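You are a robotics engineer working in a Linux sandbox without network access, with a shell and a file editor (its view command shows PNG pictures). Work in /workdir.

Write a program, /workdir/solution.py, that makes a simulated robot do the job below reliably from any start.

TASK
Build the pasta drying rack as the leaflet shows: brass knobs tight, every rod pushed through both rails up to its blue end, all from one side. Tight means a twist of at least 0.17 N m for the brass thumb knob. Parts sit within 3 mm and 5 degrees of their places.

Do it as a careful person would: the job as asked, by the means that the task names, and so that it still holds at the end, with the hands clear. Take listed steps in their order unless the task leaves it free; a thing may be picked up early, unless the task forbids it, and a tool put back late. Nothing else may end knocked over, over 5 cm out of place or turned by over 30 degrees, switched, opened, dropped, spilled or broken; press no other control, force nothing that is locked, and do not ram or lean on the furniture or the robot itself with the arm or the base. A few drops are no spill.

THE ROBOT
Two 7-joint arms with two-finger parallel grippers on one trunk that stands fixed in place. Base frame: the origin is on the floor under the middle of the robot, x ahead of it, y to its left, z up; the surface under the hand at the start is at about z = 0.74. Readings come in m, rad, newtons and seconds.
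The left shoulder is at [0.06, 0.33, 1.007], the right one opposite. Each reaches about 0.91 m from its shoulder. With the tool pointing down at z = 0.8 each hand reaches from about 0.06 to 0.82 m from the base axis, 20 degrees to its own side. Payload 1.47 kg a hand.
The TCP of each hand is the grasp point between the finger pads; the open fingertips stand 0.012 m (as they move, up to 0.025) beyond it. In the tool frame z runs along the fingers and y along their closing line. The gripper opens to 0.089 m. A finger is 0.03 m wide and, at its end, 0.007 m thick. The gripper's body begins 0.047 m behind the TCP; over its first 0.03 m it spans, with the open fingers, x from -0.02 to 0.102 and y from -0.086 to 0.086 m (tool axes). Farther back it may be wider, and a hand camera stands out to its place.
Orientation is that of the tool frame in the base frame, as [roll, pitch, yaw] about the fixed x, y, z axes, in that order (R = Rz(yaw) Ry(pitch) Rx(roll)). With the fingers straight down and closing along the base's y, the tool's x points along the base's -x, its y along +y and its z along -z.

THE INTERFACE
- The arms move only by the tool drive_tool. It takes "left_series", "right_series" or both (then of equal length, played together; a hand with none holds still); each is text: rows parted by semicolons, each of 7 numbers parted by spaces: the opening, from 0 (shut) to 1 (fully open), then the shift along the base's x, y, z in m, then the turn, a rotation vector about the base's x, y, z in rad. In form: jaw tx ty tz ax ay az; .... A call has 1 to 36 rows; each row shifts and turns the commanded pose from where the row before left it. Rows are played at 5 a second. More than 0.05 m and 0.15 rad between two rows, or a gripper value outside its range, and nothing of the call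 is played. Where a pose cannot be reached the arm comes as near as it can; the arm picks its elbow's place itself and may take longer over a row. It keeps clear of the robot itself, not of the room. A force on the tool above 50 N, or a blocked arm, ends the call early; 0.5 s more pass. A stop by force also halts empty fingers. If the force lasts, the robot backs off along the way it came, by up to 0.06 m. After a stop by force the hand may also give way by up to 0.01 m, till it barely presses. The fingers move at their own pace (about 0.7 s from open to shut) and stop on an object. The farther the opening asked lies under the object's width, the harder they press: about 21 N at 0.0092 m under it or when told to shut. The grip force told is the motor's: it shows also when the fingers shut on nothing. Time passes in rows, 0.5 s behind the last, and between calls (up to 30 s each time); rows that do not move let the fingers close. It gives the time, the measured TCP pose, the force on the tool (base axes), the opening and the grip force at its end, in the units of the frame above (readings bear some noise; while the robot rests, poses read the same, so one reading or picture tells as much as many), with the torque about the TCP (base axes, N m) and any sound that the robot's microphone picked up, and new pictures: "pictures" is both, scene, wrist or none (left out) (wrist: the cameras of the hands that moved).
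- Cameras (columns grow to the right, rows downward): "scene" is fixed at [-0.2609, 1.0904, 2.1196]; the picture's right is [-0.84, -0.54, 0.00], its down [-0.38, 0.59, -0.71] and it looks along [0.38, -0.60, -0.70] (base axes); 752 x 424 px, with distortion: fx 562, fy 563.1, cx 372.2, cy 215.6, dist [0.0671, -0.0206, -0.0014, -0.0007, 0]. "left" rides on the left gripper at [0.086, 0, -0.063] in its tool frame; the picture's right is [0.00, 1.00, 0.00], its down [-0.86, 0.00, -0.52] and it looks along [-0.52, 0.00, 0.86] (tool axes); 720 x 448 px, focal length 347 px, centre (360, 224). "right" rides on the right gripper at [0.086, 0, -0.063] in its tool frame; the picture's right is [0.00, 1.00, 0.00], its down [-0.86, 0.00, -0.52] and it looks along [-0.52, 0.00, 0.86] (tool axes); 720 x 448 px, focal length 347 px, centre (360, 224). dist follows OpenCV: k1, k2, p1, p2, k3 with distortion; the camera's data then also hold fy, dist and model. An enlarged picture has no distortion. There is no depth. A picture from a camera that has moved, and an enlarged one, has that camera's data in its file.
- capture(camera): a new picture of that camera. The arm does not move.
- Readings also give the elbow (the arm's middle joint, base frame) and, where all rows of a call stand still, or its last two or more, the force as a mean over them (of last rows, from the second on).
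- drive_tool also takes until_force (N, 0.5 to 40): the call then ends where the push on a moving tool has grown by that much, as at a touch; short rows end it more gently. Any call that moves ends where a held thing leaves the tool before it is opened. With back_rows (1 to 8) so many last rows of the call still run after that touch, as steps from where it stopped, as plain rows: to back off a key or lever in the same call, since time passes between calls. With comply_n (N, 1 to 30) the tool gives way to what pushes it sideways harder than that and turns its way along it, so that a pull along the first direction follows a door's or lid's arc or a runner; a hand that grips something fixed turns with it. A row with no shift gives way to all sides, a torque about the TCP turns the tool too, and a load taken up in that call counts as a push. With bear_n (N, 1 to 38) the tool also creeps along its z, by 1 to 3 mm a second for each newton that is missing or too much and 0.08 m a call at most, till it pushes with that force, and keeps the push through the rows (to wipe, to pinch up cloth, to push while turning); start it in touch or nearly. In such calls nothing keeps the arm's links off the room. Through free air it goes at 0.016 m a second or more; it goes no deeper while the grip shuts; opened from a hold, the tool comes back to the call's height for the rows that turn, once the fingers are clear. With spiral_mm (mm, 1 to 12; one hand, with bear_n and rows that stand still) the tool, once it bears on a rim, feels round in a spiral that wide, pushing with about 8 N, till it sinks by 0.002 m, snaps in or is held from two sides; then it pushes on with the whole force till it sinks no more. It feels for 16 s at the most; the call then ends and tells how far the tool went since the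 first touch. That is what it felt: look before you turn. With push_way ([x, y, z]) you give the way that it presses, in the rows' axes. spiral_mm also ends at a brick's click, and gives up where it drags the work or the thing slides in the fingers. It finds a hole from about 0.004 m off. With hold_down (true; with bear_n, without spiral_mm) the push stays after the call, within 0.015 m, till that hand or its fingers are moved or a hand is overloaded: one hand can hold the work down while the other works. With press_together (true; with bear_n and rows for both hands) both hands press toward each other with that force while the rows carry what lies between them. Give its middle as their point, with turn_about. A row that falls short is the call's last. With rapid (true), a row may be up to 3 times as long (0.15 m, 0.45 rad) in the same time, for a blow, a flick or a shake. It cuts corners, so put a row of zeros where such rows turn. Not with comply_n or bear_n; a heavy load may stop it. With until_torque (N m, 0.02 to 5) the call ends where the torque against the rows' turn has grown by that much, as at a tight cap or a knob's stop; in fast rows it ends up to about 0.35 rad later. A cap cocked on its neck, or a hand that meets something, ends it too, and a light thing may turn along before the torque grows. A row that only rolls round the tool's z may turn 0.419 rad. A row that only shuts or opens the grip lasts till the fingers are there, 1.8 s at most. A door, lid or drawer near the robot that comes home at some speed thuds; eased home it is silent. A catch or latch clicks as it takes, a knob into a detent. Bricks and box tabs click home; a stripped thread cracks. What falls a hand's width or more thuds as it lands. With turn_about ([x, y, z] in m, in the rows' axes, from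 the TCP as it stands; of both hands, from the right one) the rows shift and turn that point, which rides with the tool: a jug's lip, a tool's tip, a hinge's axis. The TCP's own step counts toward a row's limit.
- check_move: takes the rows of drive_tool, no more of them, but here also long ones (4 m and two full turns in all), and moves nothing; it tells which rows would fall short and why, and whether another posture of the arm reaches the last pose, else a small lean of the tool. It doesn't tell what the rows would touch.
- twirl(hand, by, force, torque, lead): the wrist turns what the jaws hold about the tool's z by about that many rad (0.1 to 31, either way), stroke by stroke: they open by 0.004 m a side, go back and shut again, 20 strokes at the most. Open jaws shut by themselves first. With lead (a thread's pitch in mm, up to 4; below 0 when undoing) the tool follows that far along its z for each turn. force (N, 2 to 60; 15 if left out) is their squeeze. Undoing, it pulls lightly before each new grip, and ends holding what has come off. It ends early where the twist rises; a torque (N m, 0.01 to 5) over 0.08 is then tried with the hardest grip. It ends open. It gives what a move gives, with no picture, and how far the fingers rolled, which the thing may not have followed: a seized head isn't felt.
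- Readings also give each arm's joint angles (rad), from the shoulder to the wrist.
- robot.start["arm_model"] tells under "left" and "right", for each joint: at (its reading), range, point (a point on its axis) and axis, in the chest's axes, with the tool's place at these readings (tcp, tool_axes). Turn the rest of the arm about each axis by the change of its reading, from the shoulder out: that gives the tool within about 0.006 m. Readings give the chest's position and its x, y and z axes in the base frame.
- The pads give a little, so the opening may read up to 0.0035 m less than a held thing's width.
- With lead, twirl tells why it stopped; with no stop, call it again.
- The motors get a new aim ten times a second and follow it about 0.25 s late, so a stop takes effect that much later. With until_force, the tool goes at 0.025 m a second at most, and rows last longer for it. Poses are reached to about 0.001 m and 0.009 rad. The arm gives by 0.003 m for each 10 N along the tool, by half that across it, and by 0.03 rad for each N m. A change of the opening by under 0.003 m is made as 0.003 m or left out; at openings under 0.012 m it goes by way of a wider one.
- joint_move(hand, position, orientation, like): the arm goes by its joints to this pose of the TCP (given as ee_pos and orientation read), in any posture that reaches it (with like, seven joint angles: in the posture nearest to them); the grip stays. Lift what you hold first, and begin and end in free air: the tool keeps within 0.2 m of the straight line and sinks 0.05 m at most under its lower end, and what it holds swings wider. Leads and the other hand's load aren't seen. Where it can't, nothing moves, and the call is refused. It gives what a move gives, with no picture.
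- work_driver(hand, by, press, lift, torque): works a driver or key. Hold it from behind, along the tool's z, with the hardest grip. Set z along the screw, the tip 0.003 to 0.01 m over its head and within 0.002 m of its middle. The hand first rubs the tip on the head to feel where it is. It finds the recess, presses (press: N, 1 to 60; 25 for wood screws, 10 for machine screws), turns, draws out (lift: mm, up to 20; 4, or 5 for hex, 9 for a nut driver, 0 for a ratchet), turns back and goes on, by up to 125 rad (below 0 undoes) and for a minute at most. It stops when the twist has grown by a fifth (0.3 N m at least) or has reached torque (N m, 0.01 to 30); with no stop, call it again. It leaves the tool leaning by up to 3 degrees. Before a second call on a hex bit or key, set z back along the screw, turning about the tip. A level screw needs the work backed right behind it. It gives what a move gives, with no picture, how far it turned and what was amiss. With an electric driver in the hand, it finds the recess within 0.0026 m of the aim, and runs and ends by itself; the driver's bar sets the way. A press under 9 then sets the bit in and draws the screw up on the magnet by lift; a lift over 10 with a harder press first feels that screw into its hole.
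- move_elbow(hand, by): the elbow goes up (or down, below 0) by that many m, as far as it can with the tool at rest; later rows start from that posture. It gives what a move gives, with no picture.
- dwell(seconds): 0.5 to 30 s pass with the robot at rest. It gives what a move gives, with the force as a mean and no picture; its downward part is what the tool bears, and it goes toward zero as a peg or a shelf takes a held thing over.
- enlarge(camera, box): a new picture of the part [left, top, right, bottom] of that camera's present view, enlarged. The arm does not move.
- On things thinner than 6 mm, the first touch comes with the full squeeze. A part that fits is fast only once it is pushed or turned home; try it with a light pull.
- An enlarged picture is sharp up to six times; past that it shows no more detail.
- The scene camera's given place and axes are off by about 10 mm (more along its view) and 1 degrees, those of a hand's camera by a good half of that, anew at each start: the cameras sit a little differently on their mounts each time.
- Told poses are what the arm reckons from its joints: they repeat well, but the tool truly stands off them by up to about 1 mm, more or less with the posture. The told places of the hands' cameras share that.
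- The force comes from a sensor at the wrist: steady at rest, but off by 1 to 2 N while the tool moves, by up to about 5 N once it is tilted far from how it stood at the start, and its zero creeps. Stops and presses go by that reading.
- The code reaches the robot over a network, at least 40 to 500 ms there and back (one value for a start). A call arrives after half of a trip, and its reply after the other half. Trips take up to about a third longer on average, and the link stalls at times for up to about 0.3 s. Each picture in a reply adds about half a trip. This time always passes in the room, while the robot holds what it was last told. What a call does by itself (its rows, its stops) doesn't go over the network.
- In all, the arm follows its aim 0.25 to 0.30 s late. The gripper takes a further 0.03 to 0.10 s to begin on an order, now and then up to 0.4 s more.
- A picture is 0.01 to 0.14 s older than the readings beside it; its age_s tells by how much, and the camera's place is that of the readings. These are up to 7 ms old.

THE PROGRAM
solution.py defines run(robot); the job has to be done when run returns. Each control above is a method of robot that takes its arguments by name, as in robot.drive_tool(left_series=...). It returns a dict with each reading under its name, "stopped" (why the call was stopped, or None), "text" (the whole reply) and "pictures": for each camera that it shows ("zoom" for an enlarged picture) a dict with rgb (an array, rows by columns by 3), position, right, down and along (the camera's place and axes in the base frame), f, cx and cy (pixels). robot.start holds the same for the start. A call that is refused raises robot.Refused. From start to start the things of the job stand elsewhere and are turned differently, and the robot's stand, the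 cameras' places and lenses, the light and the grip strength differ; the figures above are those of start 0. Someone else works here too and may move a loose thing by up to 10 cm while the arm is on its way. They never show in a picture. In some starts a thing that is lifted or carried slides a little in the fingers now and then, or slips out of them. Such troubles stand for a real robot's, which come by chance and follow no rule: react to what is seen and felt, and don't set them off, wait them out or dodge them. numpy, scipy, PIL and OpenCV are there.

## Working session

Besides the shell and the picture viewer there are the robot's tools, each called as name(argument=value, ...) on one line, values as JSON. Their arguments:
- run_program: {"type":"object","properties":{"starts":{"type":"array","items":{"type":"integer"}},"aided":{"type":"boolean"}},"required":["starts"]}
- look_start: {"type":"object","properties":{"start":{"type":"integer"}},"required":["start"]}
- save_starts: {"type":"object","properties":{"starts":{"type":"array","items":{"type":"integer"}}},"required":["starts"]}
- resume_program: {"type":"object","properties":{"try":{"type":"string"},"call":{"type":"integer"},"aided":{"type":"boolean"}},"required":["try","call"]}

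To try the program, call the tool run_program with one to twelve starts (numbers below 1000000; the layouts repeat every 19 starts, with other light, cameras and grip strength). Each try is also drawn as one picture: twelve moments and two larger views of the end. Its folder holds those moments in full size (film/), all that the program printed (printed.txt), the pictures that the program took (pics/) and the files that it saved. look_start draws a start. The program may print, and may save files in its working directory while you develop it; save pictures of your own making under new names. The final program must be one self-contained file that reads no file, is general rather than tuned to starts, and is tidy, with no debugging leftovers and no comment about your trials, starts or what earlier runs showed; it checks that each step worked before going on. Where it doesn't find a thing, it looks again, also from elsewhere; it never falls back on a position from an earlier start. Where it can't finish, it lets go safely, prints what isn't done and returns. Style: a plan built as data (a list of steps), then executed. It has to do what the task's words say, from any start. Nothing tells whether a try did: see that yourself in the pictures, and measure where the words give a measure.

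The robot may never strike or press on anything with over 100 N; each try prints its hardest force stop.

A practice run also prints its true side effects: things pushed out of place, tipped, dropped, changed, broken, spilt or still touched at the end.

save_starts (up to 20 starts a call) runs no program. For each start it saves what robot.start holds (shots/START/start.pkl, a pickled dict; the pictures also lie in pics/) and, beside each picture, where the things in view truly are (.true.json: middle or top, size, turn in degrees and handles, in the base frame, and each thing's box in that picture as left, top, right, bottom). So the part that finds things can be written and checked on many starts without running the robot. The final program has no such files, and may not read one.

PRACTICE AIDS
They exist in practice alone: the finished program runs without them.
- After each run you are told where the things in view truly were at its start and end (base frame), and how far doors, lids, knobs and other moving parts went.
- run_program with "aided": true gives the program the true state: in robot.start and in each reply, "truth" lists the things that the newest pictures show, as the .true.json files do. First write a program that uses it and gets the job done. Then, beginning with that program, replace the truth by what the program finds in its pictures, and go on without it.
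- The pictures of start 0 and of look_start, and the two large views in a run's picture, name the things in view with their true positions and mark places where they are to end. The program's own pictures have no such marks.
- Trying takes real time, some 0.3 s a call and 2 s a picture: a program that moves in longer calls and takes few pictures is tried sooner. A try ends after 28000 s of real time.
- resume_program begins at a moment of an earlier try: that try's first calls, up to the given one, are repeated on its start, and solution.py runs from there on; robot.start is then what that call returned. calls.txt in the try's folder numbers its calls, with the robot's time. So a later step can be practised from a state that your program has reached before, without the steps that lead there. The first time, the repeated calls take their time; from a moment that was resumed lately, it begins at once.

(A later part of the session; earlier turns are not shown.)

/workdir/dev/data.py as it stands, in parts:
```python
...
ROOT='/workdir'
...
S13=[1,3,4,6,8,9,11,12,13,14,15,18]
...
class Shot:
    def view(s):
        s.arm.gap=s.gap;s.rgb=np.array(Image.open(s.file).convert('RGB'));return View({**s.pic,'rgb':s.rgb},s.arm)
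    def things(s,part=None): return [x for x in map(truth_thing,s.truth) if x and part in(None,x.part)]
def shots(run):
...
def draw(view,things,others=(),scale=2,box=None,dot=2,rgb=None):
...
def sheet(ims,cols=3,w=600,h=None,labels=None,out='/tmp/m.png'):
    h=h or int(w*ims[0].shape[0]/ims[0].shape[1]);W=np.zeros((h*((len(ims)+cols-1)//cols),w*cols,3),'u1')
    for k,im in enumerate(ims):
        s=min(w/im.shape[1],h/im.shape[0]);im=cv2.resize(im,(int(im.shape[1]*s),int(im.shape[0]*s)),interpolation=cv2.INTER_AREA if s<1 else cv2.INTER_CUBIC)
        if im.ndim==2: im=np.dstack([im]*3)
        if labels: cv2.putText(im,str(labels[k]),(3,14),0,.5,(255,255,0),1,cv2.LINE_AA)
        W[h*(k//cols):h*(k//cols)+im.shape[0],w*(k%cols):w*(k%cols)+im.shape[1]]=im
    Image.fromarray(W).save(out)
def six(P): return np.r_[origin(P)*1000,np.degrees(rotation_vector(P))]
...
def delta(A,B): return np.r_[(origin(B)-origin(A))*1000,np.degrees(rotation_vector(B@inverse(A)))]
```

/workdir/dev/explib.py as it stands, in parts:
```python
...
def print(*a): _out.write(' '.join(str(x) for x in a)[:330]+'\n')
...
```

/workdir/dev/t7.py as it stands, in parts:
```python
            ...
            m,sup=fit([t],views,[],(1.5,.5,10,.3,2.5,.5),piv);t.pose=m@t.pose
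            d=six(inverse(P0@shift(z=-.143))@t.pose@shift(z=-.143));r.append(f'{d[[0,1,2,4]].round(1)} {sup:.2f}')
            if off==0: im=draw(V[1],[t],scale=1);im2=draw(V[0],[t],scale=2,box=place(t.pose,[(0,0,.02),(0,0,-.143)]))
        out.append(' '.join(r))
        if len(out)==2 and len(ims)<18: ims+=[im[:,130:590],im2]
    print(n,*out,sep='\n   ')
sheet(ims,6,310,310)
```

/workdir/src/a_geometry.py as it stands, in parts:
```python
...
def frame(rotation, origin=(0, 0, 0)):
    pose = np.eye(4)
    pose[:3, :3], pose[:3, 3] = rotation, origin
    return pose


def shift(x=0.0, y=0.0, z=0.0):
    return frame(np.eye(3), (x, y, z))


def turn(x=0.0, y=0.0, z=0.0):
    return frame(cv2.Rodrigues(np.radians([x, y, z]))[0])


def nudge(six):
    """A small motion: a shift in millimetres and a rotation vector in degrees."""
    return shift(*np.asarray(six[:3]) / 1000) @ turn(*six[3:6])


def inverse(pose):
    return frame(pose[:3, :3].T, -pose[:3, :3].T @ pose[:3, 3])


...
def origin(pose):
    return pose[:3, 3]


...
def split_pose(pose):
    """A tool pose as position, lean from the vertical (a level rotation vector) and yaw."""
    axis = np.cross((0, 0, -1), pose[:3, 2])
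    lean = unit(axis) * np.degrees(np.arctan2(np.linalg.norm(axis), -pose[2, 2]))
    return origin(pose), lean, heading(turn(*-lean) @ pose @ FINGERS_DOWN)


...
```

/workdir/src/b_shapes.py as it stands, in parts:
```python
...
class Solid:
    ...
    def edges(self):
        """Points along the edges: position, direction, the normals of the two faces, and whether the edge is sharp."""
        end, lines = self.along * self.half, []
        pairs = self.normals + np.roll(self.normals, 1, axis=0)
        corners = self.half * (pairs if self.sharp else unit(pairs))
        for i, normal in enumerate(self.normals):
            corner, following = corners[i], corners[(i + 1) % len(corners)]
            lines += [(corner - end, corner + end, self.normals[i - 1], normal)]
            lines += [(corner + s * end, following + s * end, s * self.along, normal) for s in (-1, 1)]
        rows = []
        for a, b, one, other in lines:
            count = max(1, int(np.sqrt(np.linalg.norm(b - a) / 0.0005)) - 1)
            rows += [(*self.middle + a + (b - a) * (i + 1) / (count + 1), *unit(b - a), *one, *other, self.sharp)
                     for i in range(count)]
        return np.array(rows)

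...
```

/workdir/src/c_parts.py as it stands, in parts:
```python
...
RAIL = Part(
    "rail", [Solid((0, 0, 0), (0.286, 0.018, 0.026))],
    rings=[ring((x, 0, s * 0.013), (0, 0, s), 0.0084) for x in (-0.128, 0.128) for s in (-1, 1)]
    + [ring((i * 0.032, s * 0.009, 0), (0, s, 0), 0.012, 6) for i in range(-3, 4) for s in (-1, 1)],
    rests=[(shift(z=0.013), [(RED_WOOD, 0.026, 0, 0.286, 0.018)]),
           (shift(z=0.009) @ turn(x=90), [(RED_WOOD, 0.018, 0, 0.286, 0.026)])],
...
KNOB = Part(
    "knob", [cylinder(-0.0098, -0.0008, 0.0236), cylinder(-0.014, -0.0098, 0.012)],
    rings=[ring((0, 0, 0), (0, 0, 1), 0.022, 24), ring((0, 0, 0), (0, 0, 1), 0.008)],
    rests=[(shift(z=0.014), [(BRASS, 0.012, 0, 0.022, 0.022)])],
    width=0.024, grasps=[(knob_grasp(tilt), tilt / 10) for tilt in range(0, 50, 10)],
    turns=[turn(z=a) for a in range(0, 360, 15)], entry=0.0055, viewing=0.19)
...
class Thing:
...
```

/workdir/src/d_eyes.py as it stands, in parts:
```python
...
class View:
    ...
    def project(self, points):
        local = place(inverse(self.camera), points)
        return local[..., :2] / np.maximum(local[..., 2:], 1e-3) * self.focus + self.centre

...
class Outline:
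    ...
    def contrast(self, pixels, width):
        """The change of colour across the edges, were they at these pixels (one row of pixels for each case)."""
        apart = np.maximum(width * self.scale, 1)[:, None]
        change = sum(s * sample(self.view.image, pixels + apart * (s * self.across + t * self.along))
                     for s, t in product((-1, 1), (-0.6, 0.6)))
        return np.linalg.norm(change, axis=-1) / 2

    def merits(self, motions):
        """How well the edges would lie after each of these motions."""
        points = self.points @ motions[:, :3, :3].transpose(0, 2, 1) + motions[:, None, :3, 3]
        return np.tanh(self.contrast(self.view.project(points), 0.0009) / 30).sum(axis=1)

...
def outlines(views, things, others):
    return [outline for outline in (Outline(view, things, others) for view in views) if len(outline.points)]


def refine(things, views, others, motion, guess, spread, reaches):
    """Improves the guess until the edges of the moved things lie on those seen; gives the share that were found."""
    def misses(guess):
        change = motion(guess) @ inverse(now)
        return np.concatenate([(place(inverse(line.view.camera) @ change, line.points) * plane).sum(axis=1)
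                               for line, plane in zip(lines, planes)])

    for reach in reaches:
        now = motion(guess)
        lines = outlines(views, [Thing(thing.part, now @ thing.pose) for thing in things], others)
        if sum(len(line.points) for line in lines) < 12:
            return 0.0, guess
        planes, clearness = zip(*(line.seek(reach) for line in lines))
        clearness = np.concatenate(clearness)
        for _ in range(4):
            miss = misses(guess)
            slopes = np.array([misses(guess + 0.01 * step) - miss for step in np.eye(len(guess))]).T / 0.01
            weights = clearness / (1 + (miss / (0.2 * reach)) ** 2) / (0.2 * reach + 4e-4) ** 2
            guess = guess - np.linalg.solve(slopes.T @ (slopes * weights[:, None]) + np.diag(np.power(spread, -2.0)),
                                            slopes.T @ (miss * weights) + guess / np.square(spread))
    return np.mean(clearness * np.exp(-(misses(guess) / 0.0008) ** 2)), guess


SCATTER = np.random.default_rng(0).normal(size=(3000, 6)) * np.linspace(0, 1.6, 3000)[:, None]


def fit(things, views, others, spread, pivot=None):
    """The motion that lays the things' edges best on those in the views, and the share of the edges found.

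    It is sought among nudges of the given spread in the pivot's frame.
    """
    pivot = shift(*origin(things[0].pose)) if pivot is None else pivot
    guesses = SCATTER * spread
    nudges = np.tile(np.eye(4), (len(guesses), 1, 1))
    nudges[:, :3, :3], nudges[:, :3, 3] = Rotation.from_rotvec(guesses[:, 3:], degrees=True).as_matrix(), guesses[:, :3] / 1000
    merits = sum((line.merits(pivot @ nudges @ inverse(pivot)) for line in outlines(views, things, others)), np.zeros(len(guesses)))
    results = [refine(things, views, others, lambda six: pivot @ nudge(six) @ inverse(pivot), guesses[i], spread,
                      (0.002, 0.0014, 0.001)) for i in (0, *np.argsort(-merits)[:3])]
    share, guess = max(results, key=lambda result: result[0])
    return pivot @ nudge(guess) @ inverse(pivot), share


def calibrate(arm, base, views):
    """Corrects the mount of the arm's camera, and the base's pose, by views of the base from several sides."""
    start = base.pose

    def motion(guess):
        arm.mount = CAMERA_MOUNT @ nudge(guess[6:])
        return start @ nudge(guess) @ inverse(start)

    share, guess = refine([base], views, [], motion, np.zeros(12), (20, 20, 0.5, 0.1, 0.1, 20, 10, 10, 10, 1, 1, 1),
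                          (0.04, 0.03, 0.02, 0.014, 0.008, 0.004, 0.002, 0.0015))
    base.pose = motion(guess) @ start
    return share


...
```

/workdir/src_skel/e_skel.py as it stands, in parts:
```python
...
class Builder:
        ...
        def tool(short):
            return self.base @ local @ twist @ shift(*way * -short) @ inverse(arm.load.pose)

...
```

View /tmp/m.png

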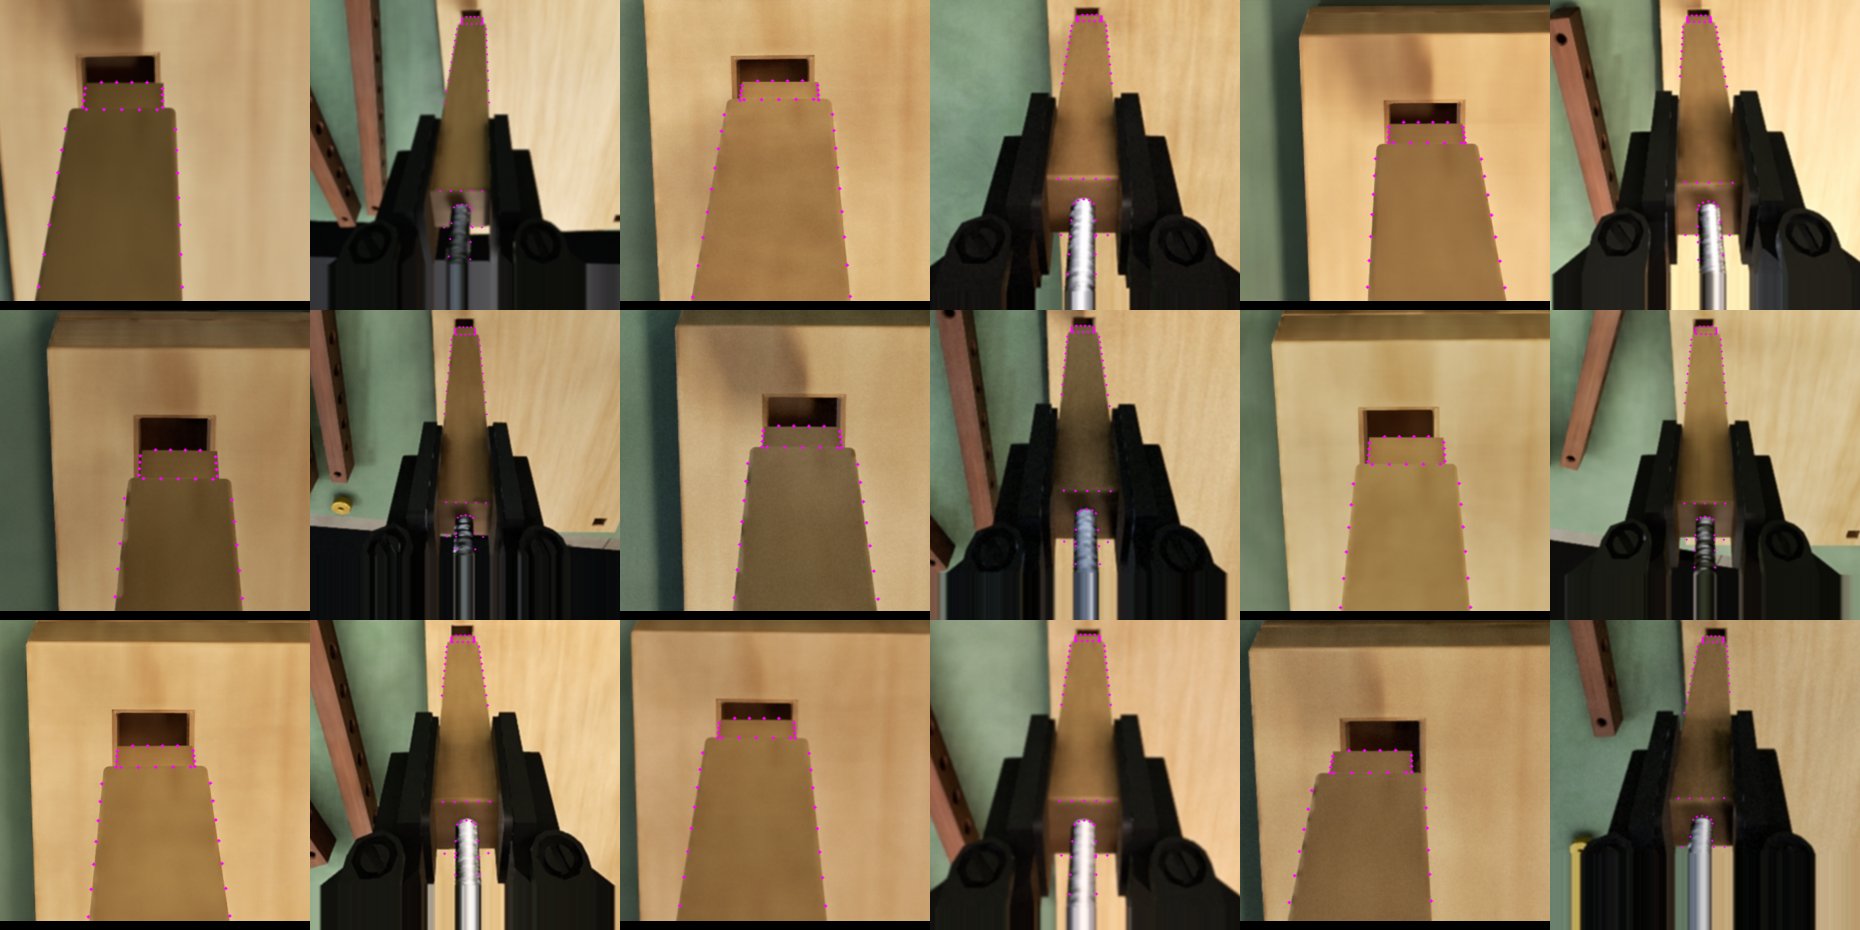

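```bash
cd /workdir && python3 - <<'E'
s=open('src/d_eyes.py').read()
a=s.index('SCATTER = '); b=s.index('def calibrate(')
new='''SCATTER = np.random.default_rng(0).normal(size=(3000, 6)) * np.linspace(0, 1.6, 3000)[:, None]


def fit(things, views, others, spread, pivot=None):
    """The motion that lays the things' edges best on those in the views, and the share of the edges found.

    It is sought among nudges of the given spread in the pivot's frame, by a scatter that narrows round by round.
    """
    pivot = shift(*origin(things[0].pose)) if pivot is None else pivot
    lines, guesses = outlines(views, things, others), np.zeros(6)
    for size in (1, 0.3, 0.12):
        guesses = np.resize(guesses, SCATTER.shape) + SCATTER * spread * size
        nudges = np.tile(np.eye(4), (len(guesses), 1, 1))
        nudges[:, :3, :3] = Rotation.from_rotvec(guesses[:, 3:], degrees=True).as_matrix()
        nudges[:, :3, 3] = guesses[:, :3] / 1000
        merits = sum(line.merits(pivot @ nudges @ inverse(pivot)) for line in lines)
        guesses = guesses[np.argsort(0.3 * ((guesses / spread) ** 2).sum(axis=1) - merits)[:60]]
    share, guess = refine(things, views, others, lambda six: pivot @ nudge(six) @ inverse(pivot), guesses[0], spread,
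                          (0.002, 0.0014, 0.001))
    return pivot @ nudge(guess) @ inverse(pivot), share


'''
s=s[:a]+new+s[b:]
open('src/d_eyes.py','w').write(s)
E
cd dev; python3 - <<'E'
s=open('t7.py').read()
s=s.replace("r.append(f'{d[[0,1,2,4]].round(1)} {sup:.2f}')","r.append(np.r_[d[[0,1,2,4]],sup])").replace("out.append(' '.join(r))","out.append(1);tot+=1\n        if np.ptp(np.array(r)[:,0])>1 or abs(r[0][3])>1.1: print(n,*[x.round(2) for x in r])").replace("    print(n,*out,sep='\\n   ')\n","").replace("ims=[];","tot=0;ims=[];")+"print(tot)\n"
open('t7.py','w').write(s)
E
time python3 t7.py
cat > t8.py <<'E'
from data import *
ims=[];lab=[]
for n in S13:
    S,arms=shots(f'013_start{n}');out=[]
    for i,s in enumerate(S):
        if s.tag=='hover knob' and s.zoom:
            v=s.view();P0=v.tool@s.load;r=[]
            for off in (0,.005):
                t=Thing(KNOB,shift(z=off)@P0)
                m,sup=fit([t],[v],[],(1.5,.7,4,1,4,.01),t.pose);t.pose=m@t.pose;r.append(np.r_[six(inverse(P0)@t.pose)[:5],sup].round(2))
            print(n,'knob',round(split_pose(v.tool)[1].__abs__().max()),*r)
        if s.tag=='hover rail':
            v=s.view();P0=v.tool@s.load;r=[]
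            for off in (0,.005):
                t=Thing(RAIL,shift(z=off)@P0)
                m,sup=fit([t],[v],[],(.01,.7,4,.3,4,.5),t.pose);t.pose=m@t.pose;r.append(np.r_[six(inverse(P0)@t.pose)[1:],sup].round(2))
            print(n,'   rail',*r)
            if len(ims)<12 and i%2: ims.append(draw(v,[t],scale=1))
sheet(ims,4,460)
E
python3 t8.py
```

```text
1 [-4.05 -0.2  -2.68  1.94  0.72] [-3.8  -0.2  -2.85  1.91  0.75] [-3.84 -0.34 -2.7   1.87  0.77]
1 [-6.46  0.28 -0.99  2.71  0.71] [-6.37  0.29 -1.24  2.82  0.72] [-6.28  0.21 -1.04  2.73  0.72]
3 [-5.05 -0.01 -1.99  2.56  0.8 ] [-5.03  0.01 -2.06  2.59  0.8 ] [-5.09  0.07 -1.79  2.49  0.76]
3 [ 0.25  0.87 -0.58 -0.09  0.89] [ 0.21  0.88 -0.42 -0.14  0.9 ] [-3.54  0.65  9.17  2.04  0.76]
3 [-1.2   1.3   0.25  0.31  0.87] [-6.43  0.85 -0.69  2.9   0.7 ] [-1.19  0.94  0.23  0.33  0.8 ]
4 [-2.44 -0.67  0.18  1.19  0.75] [-2.39 -0.63 -0.    1.39  0.76] [-2.27  0.17  0.33  1.2   0.74]
4 [-4.3   0.03  0.51  2.18  0.75] [-4.25  0.01  0.27  2.35  0.76] [-4.41  0.27  0.64  2.17  0.74]
4 [-4.62  0.3   0.45  2.26  0.79] [-4.6   0.26  0.32  2.34  0.79] [-4.67  0.45  0.56  2.21  0.81]
6 [-4.65  0.24  0.45  2.35  0.7 ] [-4.59  0.34  0.25  2.5   0.71] [-4.7  -0.31  0.7   2.26  0.69]
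6 [-4.43  0.46  0.59  1.99  0.58] [-2.27  0.27 -3.71  1.22  0.52] [-4.62  0.47  0.57  2.09  0.63]
6 [-4.49  0.7   0.19  2.32  0.63] [-2.17  0.6   9.66  1.26  0.75] [-9.11  0.41  9.03  4.43  0.59]
8 [-2.62  0.11  0.03  1.8   0.67] [-2.57 -0.1  -0.19  1.89  0.67] [-2.84 -0.49  0.43  1.77  0.63]
8 [ 1.79  0.81  0.81 -0.37  0.85] [-2.48  0.43 10.9   1.43  0.69] [-2.45  0.33 10.58  1.39  0.69]
8 [-2.9   0.42 -1.75  1.66  0.76] [-2.89  0.41 -1.82  1.68  0.77] [-2.9   0.5  -1.2   1.47  0.74]
9 [-4.11 -0.57  0.57  2.04  0.69] [-4.06 -0.54  0.43  2.11  0.7 ] [-2.68 -0.49 10.23  1.32  0.63]
9 [-4.03  0.21  0.43  2.12  0.65] [-4.01  0.38  0.35  2.16  0.64] [-4.06  0.46  0.41  2.15  0.7 ]
9 [-3.96  0.67 -0.93  2.04  0.7 ] [-3.94  0.65 -1.03  2.11  0.7 ] [-4.11  0.41 -0.84  2.07  0.71]
11 [-1.37 -0.72 -0.29  1.54  0.86] [-1.38 -0.72 -0.27  1.55  0.86] [-1.74 -0.65  1.63  1.21  0.82]
11 [-2.78 -0.46  0.92  1.86  0.73] [-2.76 -0.46  0.76  1.93  0.74] [-3.02 -0.46 15.5   1.7   0.7 ]
11 [ 1.47 -0.11  1.69 -0.41  0.85] [-2.26  0.16 10.61  1.44  0.7 ] [-2.27  0.19 10.84  1.3   0.74]
11 [-2.81 -1.19  0.95  1.74  0.71] [-2.79 -1.16  0.9   1.76  0.71] [-2.88 -1.04  1.21  1.68  0.77]
12 [-2.52 -0.31 -4.56  1.62  0.77] [-2.53 -0.29 -4.51  1.62  0.77] [-2.67 -0.23 -4.26  1.61  0.76]
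12 [-3.6  -0.3  -3.53  2.01  0.82] [-3.58 -0.3  -3.61  2.03  0.82] [-3.52 -0.23 -3.33  1.9   0.8 ]
12 [-6.18 -0.29 -1.91  2.96  0.75] [-6.12 -0.28 -2.22  3.13  0.75] [-6.38 -0.43 -1.58  2.96  0.76]
12 [-5.48  0.01 -2.65  2.52  0.75] [-5.44  0.02 -2.77  2.58  0.75] [-5.44  0.11 -2.47  2.46  0.73]
13 [-0.65  1.31 -0.53  1.24  0.78] [-0.81  1.26  0.14  1.18  0.75] [-1.41  0.7   3.35  0.59  0.6 ]
13 [-2.24  1.91  0.04  1.39  0.55] [-2.53  0.74  0.26  1.8   0.54] [-2.95  0.18  1.49  1.44  0.57]
13 [  0.65   0.92 -22.5   -0.04   0.76] [ -3.91   0.64 -10.06   1.82   0.63] [-4.69  0.58 -7.75  2.32  0.62]
13 [-4.41  0.87  1.    2.08  0.57] [-2.06  1.02 -7.27  1.21  0.46] [-2.63  0.42 -2.74  1.22  0.43]
14 [ 1.04 -0.15  0.97  0.08  0.84] [-4.06 -0.17  0.28  2.52  0.71] [-4.18 -0.11  0.57  2.4   0.72]
14 [ 1.65  0.02  1.03 -0.2   0.86] [ 1.61  0.02  1.14 -0.23  0.86] [-3.47 -0.21  0.81  1.96  0.64]
14 [-1.81 -0.5   1.09  1.09  0.68] [-2.04 -0.52  1.32  1.06  0.67] [-3.42 -0.42  1.13  1.71  0.67]
14 [-1.67 -0.07 -0.26  1.51  0.76] [-1.65 -0.08 -0.47  1.6   0.77] [-1.69 -0.    0.24  1.36  0.77]
15 [-2.83  0.76 -0.12  1.85  0.7 ] [-2.81  0.77 -0.26  1.91  0.71] [-3.17  0.62  0.51  1.77  0.72]
15 [-4.88  0.99 -1.69  2.39  0.77] [-9.28  0.5   8.18  4.42  0.6 ] [-9.18  0.51  8.16  4.41  0.6 ]
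15 [ 1.77  1.02  0.41 -0.45  0.81] [-2.42  1.31 10.45  1.38  0.68] [-2.06  0.89  9.72  1.26  0.62]
18 [-2.57 -0.3  -3.36  1.63  0.77] [-2.58 -0.33 -3.32  1.64  0.78] [-2.84 -0.14 -1.5   1.2   0.73]
18 [-6.08 -0.73 -0.94  2.84  0.75] [-5.94 -0.69 -1.35  3.    0.76] [-6.17 -0.44 -0.89  2.85  0.74]
18 [-0.59 -0.22 -0.69  0.36  0.84] [-3.29 -0.06 -1.33  1.74  0.76] [-0.62 -0.21 -0.58  0.33  0.84]
18 [-4.09 -0.08 -1.26  2.01  0.77] [-4.78 -0.07 -1.16  2.26  0.77] [-4.75 -0.63 -0.81  2.04  0.8 ]
18 [-0.66 -0.29 -0.74  0.3   0.89] [-4.31 -0.41  9.17  2.5   0.75] [-4.7  -0.41  9.53  2.45  0.76]
56
1    rail [-0.42 -1.32  0.02  2.04  0.39  0.86] [-0.12  3.22  0.01 -0.14  0.18  0.69]
1    rail [-0.34 -0.26  0.01  0.14  0.3   0.92] [-0.3   1.7   0.01 -1.35  0.29  0.88]
1 knob 8 [-2.1  -0.3   0.07  0.04 -1.66  0.94] [-2.45 -0.28  0.55  0.03 -1.23  0.95]
1 knob 1 [-1.42 -0.28 -0.07 -0.01 -1.76  0.95] [-1.76 -0.26  0.27 -0.01 -1.46  0.96]
3    rail [-0.28  0.32  0.01 -0.26 -0.05  0.97] [-0.2   1.82  0.01 -1.36  0.05  0.94]
3    rail [-0.21  0.35  0.01 -0.52 -0.31  0.97] [ 0.02  2.47  0.   -2.05 -0.14  0.95]
3    rail [-0.2  -1.99  0.01 -2.1  -0.09  0.84] [-0.15  0.79  0.01 -3.92 -0.03  0.86]
3 knob 25 [-1.96 -0.47  0.26 -0.13 -3.61  0.88] [-2.51 -0.43  1.93 -0.07 -3.21  0.89]
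3 knob 10 [-2.1  -0.31  1.06  0.06 -1.56  0.96] [-2.44 -0.32  1.55  0.06 -1.17  0.97]
4    rail [ 0.26  0.32 -0.01 -0.9   0.09  0.99] [ 0.14  2.11 -0.01 -2.18  0.03  0.97]
4    rail [ 0.21  0.62 -0.01 -0.88  0.12  0.98] [ 0.04  2.58 -0.   -2.24  0.03  0.95]
4 knob 16 [-0.36  0.38  2.16  0.01 -1.28  0.95] [-0.63  0.38  2.7   0.02 -0.94  0.95]
4 knob 10 [-0.14  0.32  1.23 -0.01 -1.25  0.96] [-0.43  0.31  1.61  0.05 -0.77  0.96]
6    rail [-0.19 -0.06  0.01 -0.44  0.01  0.99] [-0.18  1.9   0.01 -2.02  0.02  0.98]
6    rail [-0.33  0.05  0.01 -0.67  0.13  0.99] [-0.32  1.74  0.01 -2.04  0.12  0.98]
6 knob 18 [-0.02 -0.23  2.14  0.04 -1.17  0.94] [-0.28 -0.23  2.62  0.05 -0.81  0.94]
6 knob 0 [ 0.38 -0.2   0.79  0.13 -1.35  0.9 ] [ 0.04 -0.2   1.08  0.14 -1.11  0.9 ]
8    rail [-0.25 -0.82  0.01 -0.45  0.04  0.98] [-0.23  2.38  0.01 -2.57  0.04  0.9 ]
9    rail [ 0.16  0.01 -0.01 -0.18 -0.21  0.99] [ 0.18  2.34 -0.01 -1.86 -0.19  0.97]
9    rail [ 0.08  0.33 -0.   -0.41 -0.27  0.99] [ 0.21  2.02 -0.01 -1.78 -0.17  0.98]
9 knob 29 [-0.46  0.02  3.12  0.   -0.41  0.88] [-0.72  0.03  4.19 -0.   -0.14  0.89]
9 knob 29 [-0.48  0.03  3.19  0.01 -0.44  0.89] [-0.76  0.04  4.3   0.03 -0.02  0.91]
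9 knob 0 [ 0.4  -0.    1.33  0.1  -1.05  0.97] [ 0.06 -0.01  1.64  0.1  -0.83  0.97]
11    rail [-0.1   0.21  0.    0.4  -0.12  0.99] [-0.05  2.43  0.   -1.4  -0.09  0.97]
11    rail [-0.1   0.35  0.    0.29 -0.04  1.  ] [-0.1   2.36  0.   -1.28 -0.02  0.98]
11 knob 16 [ 0.17 -0.2   2.97 -0.11 -1.02  0.95] [-0.06 -0.2   3.4  -0.09 -0.75  0.95]
11 knob 9 [ 0.29 -0.19  1.94 -0.03 -1.19  0.97] [-0.03 -0.19  2.36 -0.03 -0.81  0.97]
12    rail [-0.58 -0.76  0.02 -0.36  0.01  0.98] [-0.39  1.87  0.01 -2.36  0.16  0.95]
12    rail [-0.47 -0.85  0.02 -0.75 -0.15  0.94] [-0.23  2.07  0.01 -2.63  0.01  0.91]
12 knob 18 [-2.06 -0.51  0.85 -0.06 -0.89  0.9 ] [-2.4  -0.54  1.55 -0.02 -0.73  0.92]
12 knob 9 [-0.88 -0.52  0.16 -0.08 -1.12  0.97] [-1.13 -0.52  0.53 -0.09 -0.85  0.97]
13    rail [ 0.33 -0.2  -0.01 -0.64 -0.22  0.99] [ 0.36  1.91 -0.01 -2.25 -0.21  0.98]
13    rail [ 0.24 -2.79 -0.01 -0.35  0.03  0.92] [ 0.08  1.25 -0.   -2.75 -0.04  0.8 ]
13 knob 16 [ 0.71  0.35  1.78  0.1  -0.67  0.93] [ 0.49  0.37  2.18  0.1  -0.35  0.93]
13 knob 9 [ 0.41  0.32  0.89  0.07 -0.88  0.95] [-0.04  0.37  1.41  0.1  -0.43  0.95]
13 knob 9 [ 0.31  0.31  1.21  0.06 -0.64  0.95] [-0.12  0.35  1.72  0.07 -0.23  0.95]
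14    rail [ 0.28 -0.07 -0.03  0.23 -0.02  0.  ] [ 0.05  2.31  0.02 -2.36 -0.07  0.  ]
14    rail [ 0.35  1.14  0.04  2.6  -0.07  0.  ] [ 0.21  4.09 -0.01  0.01 -0.14  0.  ]
14    rail [ 0.13 -0.23 -0.02  0.32 -0.02  0.  ] [ 0.22  2.5   0.01 -1.79 -0.06  0.  ]
14 knob 18 [-0.3   0.41  2.16 -0.07 -0.74  0.9 ] [-0.53  0.44  2.66 -0.06 -0.4   0.91]
14 knob 1 [ 0.14  0.38  1.58  0.07 -1.39  0.98] [-0.12  0.41  1.83  0.08 -1.17  0.98]
14 knob 0 [ 0.07  0.41  2.02 -0.04 -2.43  0.98] [-0.19  0.44  2.27 -0.03 -2.2   0.98]
14 knob 0 [-0.19  0.44  2.59 -0.01 -4.89  0.97] [-0.42  0.46  2.81  0.01 -4.65  0.97]
14 knob 0 [-0.14  0.45  2.71 -0.01 -4.61  0.98] [-0.35  0.47  2.92  0.01 -4.4   0.98]
15    rail [ 0.28  0.12 -0.01 -0.6   0.11  0.98] [ 0.19  2.14 -0.01 -2.16  0.02  0.97]
15    rail [ 0.1  -1.46 -0.   -3.39  0.03  0.94] [ 0.1   0.45 -0.   -4.63  0.02  0.95]
15    rail [ 0.16  1.64 -0.01  2.92  0.04  0.93] [ 0.09  4.13 -0.    0.76 -0.01  0.9 ]
15    rail [ 0.18  0.17 -0.01 -0.8   0.14  0.97] [ 0.08  1.81 -0.   -2.07  0.06  0.98]
15 knob 9 [ 0.11  0.28  1.63  0.05 -0.78  0.96] [-0.3   0.3   2.15  0.09 -0.39  0.96]
15 knob 29 [ 0.5   0.18  2.71  0.1  -0.25  0.88] [ 0.23  0.15  3.64  0.08 -0.2   0.86]
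18    rail [-0.02 -0.8   0.    0.14 -0.05  0.98] [-0.15  1.22  0.01 -1.31 -0.13  0.93]
18    rail [-0.01 -0.75  0.   -0.11 -0.11  0.99] [-0.05  1.62  0.   -1.84 -0.12  0.92]
18 knob 19 [-1.61 -0.13  2.48  0.02 -0.95  0.93] [-1.83 -0.14  2.97  0.04 -0.7   0.93]
18 knob 0 [-1.35 -0.03 -0.23  0.01 -1.96  0.95] [-1.73 -0.04  0.17  0.02 -1.68  0.96]
real	0m20.090s
user	0m21.335s
sys	0m1.236s
```

View /tmp/m.png

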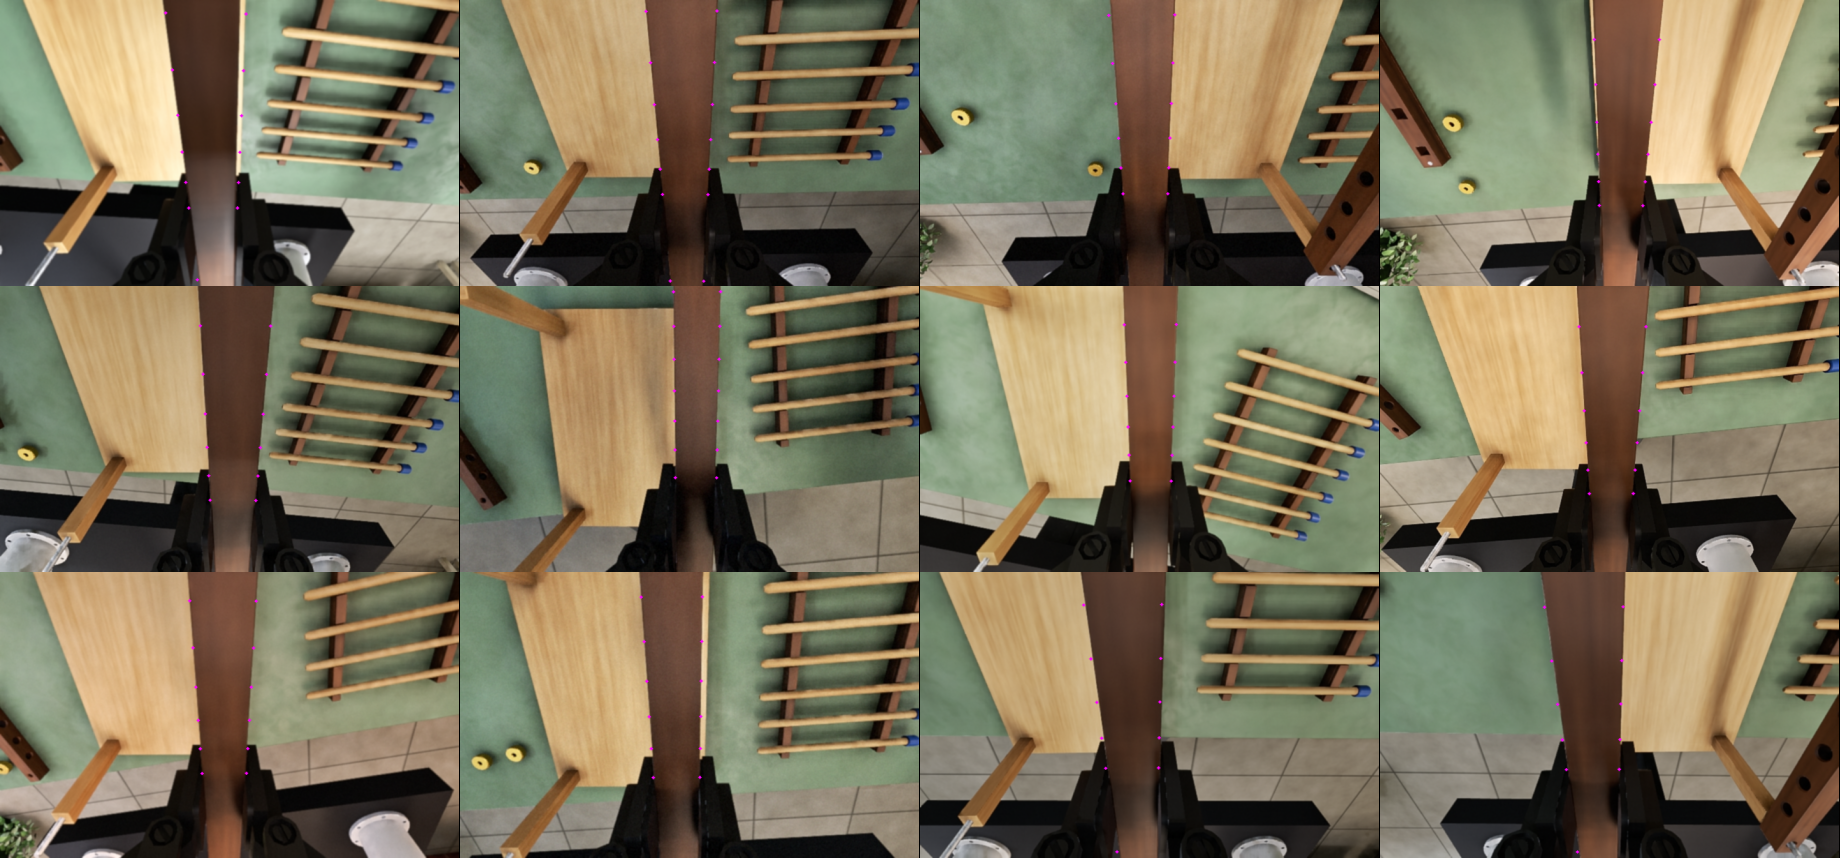

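```bash
cd /workdir && python3 - <<'E'
s=open('src/d_eyes.py').read()
s=s.replace('''    def merits(self, motions):''','''    def merits(self, motions, width):''').replace("np.tanh(self.contrast(self.view.project(points), 0.0009) / 30)","np.tanh(self.contrast(self.view.project(points), width) / 15)")
s=s.replace("for size in (1, 0.3, 0.12):","for size, width in ((1, 0.001), (0.3, 0.0007), (0.1, 0.0004)):").replace("line.merits(pivot @ nudges @ inverse(pivot))","line.merits(pivot @ nudges @ inverse(pivot), width)")
s=s.replace("(0.2 * reach + 4e-4) ** 2","(0.25 * reach) ** 2")
s=s.replace('''    share, guess = refine(things, views, others, lambda six: pivot @ nudge(six) @ inverse(pivot), guesses[0], spread,
                          (0.002, 0.0014, 0.001))
''','''    results = [refine(things, views, others, lambda six: pivot @ nudge(six) @ inverse(pivot), guess, spread,
                      (0.002, 0.0014, 0.001)) for guess in (np.zeros(6), guesses[0])]
    share, guess = max(results, key=lambda result: result[0])
''')
open('src/d_eyes.py','w').write(s)
s=open('src/b_shapes.py').read()
s=s.replace("count = max(1, int(np.sqrt(np.linalg.norm(b - a) / 0.0005)) - 1)","count = 1 + int(min(np.linalg.norm(b - a) / 0.0035, 6 + np.linalg.norm(b - a) / 0.008))")
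open('src/b_shapes.py','w').write(s)
E
cd dev; python3 t7.py | awk 'NR%3==0' | head -12; python3 t8.py | grep rail | awk 'NR%2==0'; cat > t9.py <<'E'
from data import *
# tracking error: commanded (integrated rows) vs measured between consecutive calls near the insertion
import re
E=[]
for n in S13:
    log=pickle.load(open(f'{ROOT}/runs/013_start{n}/log.pkl','rb'))
    P=lambda r:frame(Rotation.from_euler('xyz',r['left_orientation']).as_matrix(),r['left_ee_pos'])
    for i,l in enumerate(log):
        if l.get('tag')=='hover leg':
            a=P(l['reply']);c=log[i+2];A=a.copy()
            for row in c['kw']['left_series'].split(';'):
                r=np.array(row.split(),float);A=frame((turn(*np.degrees(r[4:]))@A)[:3,:3],origin(A)+r[1:4])
            b=P(c['reply']);pre=P(log[i-1]['reply'])
            E.append(np.r_[delta(A@l['load']@shift(z=-.143),b@l['load']@shift(z=-.143))[:3],delta(A,b)[3:],delta(pre@l['load']@shift(z=-.143),a@l['load']@shift(z=-.143))[:3]])
E=np.array(E);print(E.std(0).round(2),abs(E).max(0).round(2))
E
python3 t9.py
```

```text
3 [-1.26  0.67 -0.76  0.59  0.87] [-4.89  0.25 -2.71  2.76  0.8 ] [-4.95  0.26 -2.41  2.66  0.78]
4 [ 1.89  0.23 -0.36  0.13  0.9 ] [ 1.9   0.22 -0.39  0.14  0.9 ] [-2.67  0.33 10.44  1.82  0.74]
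8 [ 2.75  0.43 -5.66  0.44  0.92] [ 2.74  0.43 -5.67  0.44  0.92] [ 1.38 -0.05 -5.99  1.03  0.83]
9 [ 2.09 -0.04 -1.21  0.56  0.89] [ 2.04 -0.06 -1.12  0.56  0.89] [-2.28 -0.5   9.18  2.34  0.67]
12 [-0.32  0.13 -3.39  0.49  0.86] [-0.3   0.14 -3.52  0.47  0.87] [-2.38 -0.12 -6.17  1.96  0.8 ]
13 [ 2.48  1.16 -2.09  0.55  0.85] [ 0.21  1.34 -4.41  2.14  0.87] [ 0.39  1.31 -4.04  1.95  0.84]
14 [ 1.46 -0.24 -0.18  0.29  0.86] [ 1.42 -0.23 -0.08  0.29  0.85] [-2.22 -0.35  9.86  2.02  0.7 ]
15 [ 2.21  1.06 -0.82  0.03  0.83] [ 2.19  1.07 -0.78  0.03  0.84] [-2.16  1.43  9.11  2.14  0.7 ]
18 [ 0.19 -0.13 -1.48  0.53  0.86] [ 0.18 -0.14 -1.51  0.54  0.86] [-5.84 -0.64 -2.27  3.42  0.76]
1    rail [-0.26 -0.37  0.01 -0.13  0.47  0.97] [-0.21  0.01  0.01 -0.5   0.51  0.97]
3    rail [-0.31  0.14  0.01 -0.28 -0.44  1.  ] [-0.29  0.43  0.01 -0.56 -0.42  1.  ]
4    rail [ 0.41 -0.45 -0.02 -0.15  0.26  0.99] [ 0.41 -0.   -0.02 -0.57  0.25  0.99]
6    rail [-0.27  0.41  0.01 -0.93 -0.07  0.99] [-0.27  0.84  0.01 -1.32 -0.08  0.99]
8    rail [-0.36 -2.3   0.01  0.53 -0.06  0.98] [-0.29 -0.82  0.01 -0.7  -0.01  0.97]
9    rail [ 0.11  0.02 -0.   -0.3  -0.29  0.99] [ 0.21  0.31 -0.01 -0.58 -0.19  0.99]
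11    rail [-0.18  0.49  0.01  0.22 -0.12  1.  ] [-0.2   0.86  0.01 -0.1  -0.14  1.  ]
12    rail [-0.64 -0.65  0.02 -0.85 -0.31  0.99] [-0.66 -0.37  0.03 -1.11 -0.33  0.99]
13    rail [ 0.32 -4.18 -0.01  0.97  0.11  0.99] [ 0.35 -4.07 -0.01  0.86  0.13  0.99]
14    rail [ 0.57  1.69 -0.03  4.27 -0.19  0.99] [ 0.62  2.01 -0.02  3.99 -0.16  0.99]
15    rail [ 0.39  0.26 -0.02 -0.85  0.2   0.99] [ 0.42  0.51 -0.02 -1.06  0.23  0.99]
15    rail [ 0.37  0.28 -0.01  4.48  0.26  0.99] [ 0.42  0.56 -0.01  4.25  0.3   0.99]
18    rail [ 0.01 -1.48 -0.    0.51 -0.05  0.98] [-0.14 -0.5   0.   -0.34 -0.18  0.98]
[0.51 0.53 0.53 0.17 0.17 0.18 0.25 0.26 0.35] [1.57 1.4  1.7  0.5  0.45 0.46 1.17 0.96 1.3 ]
```

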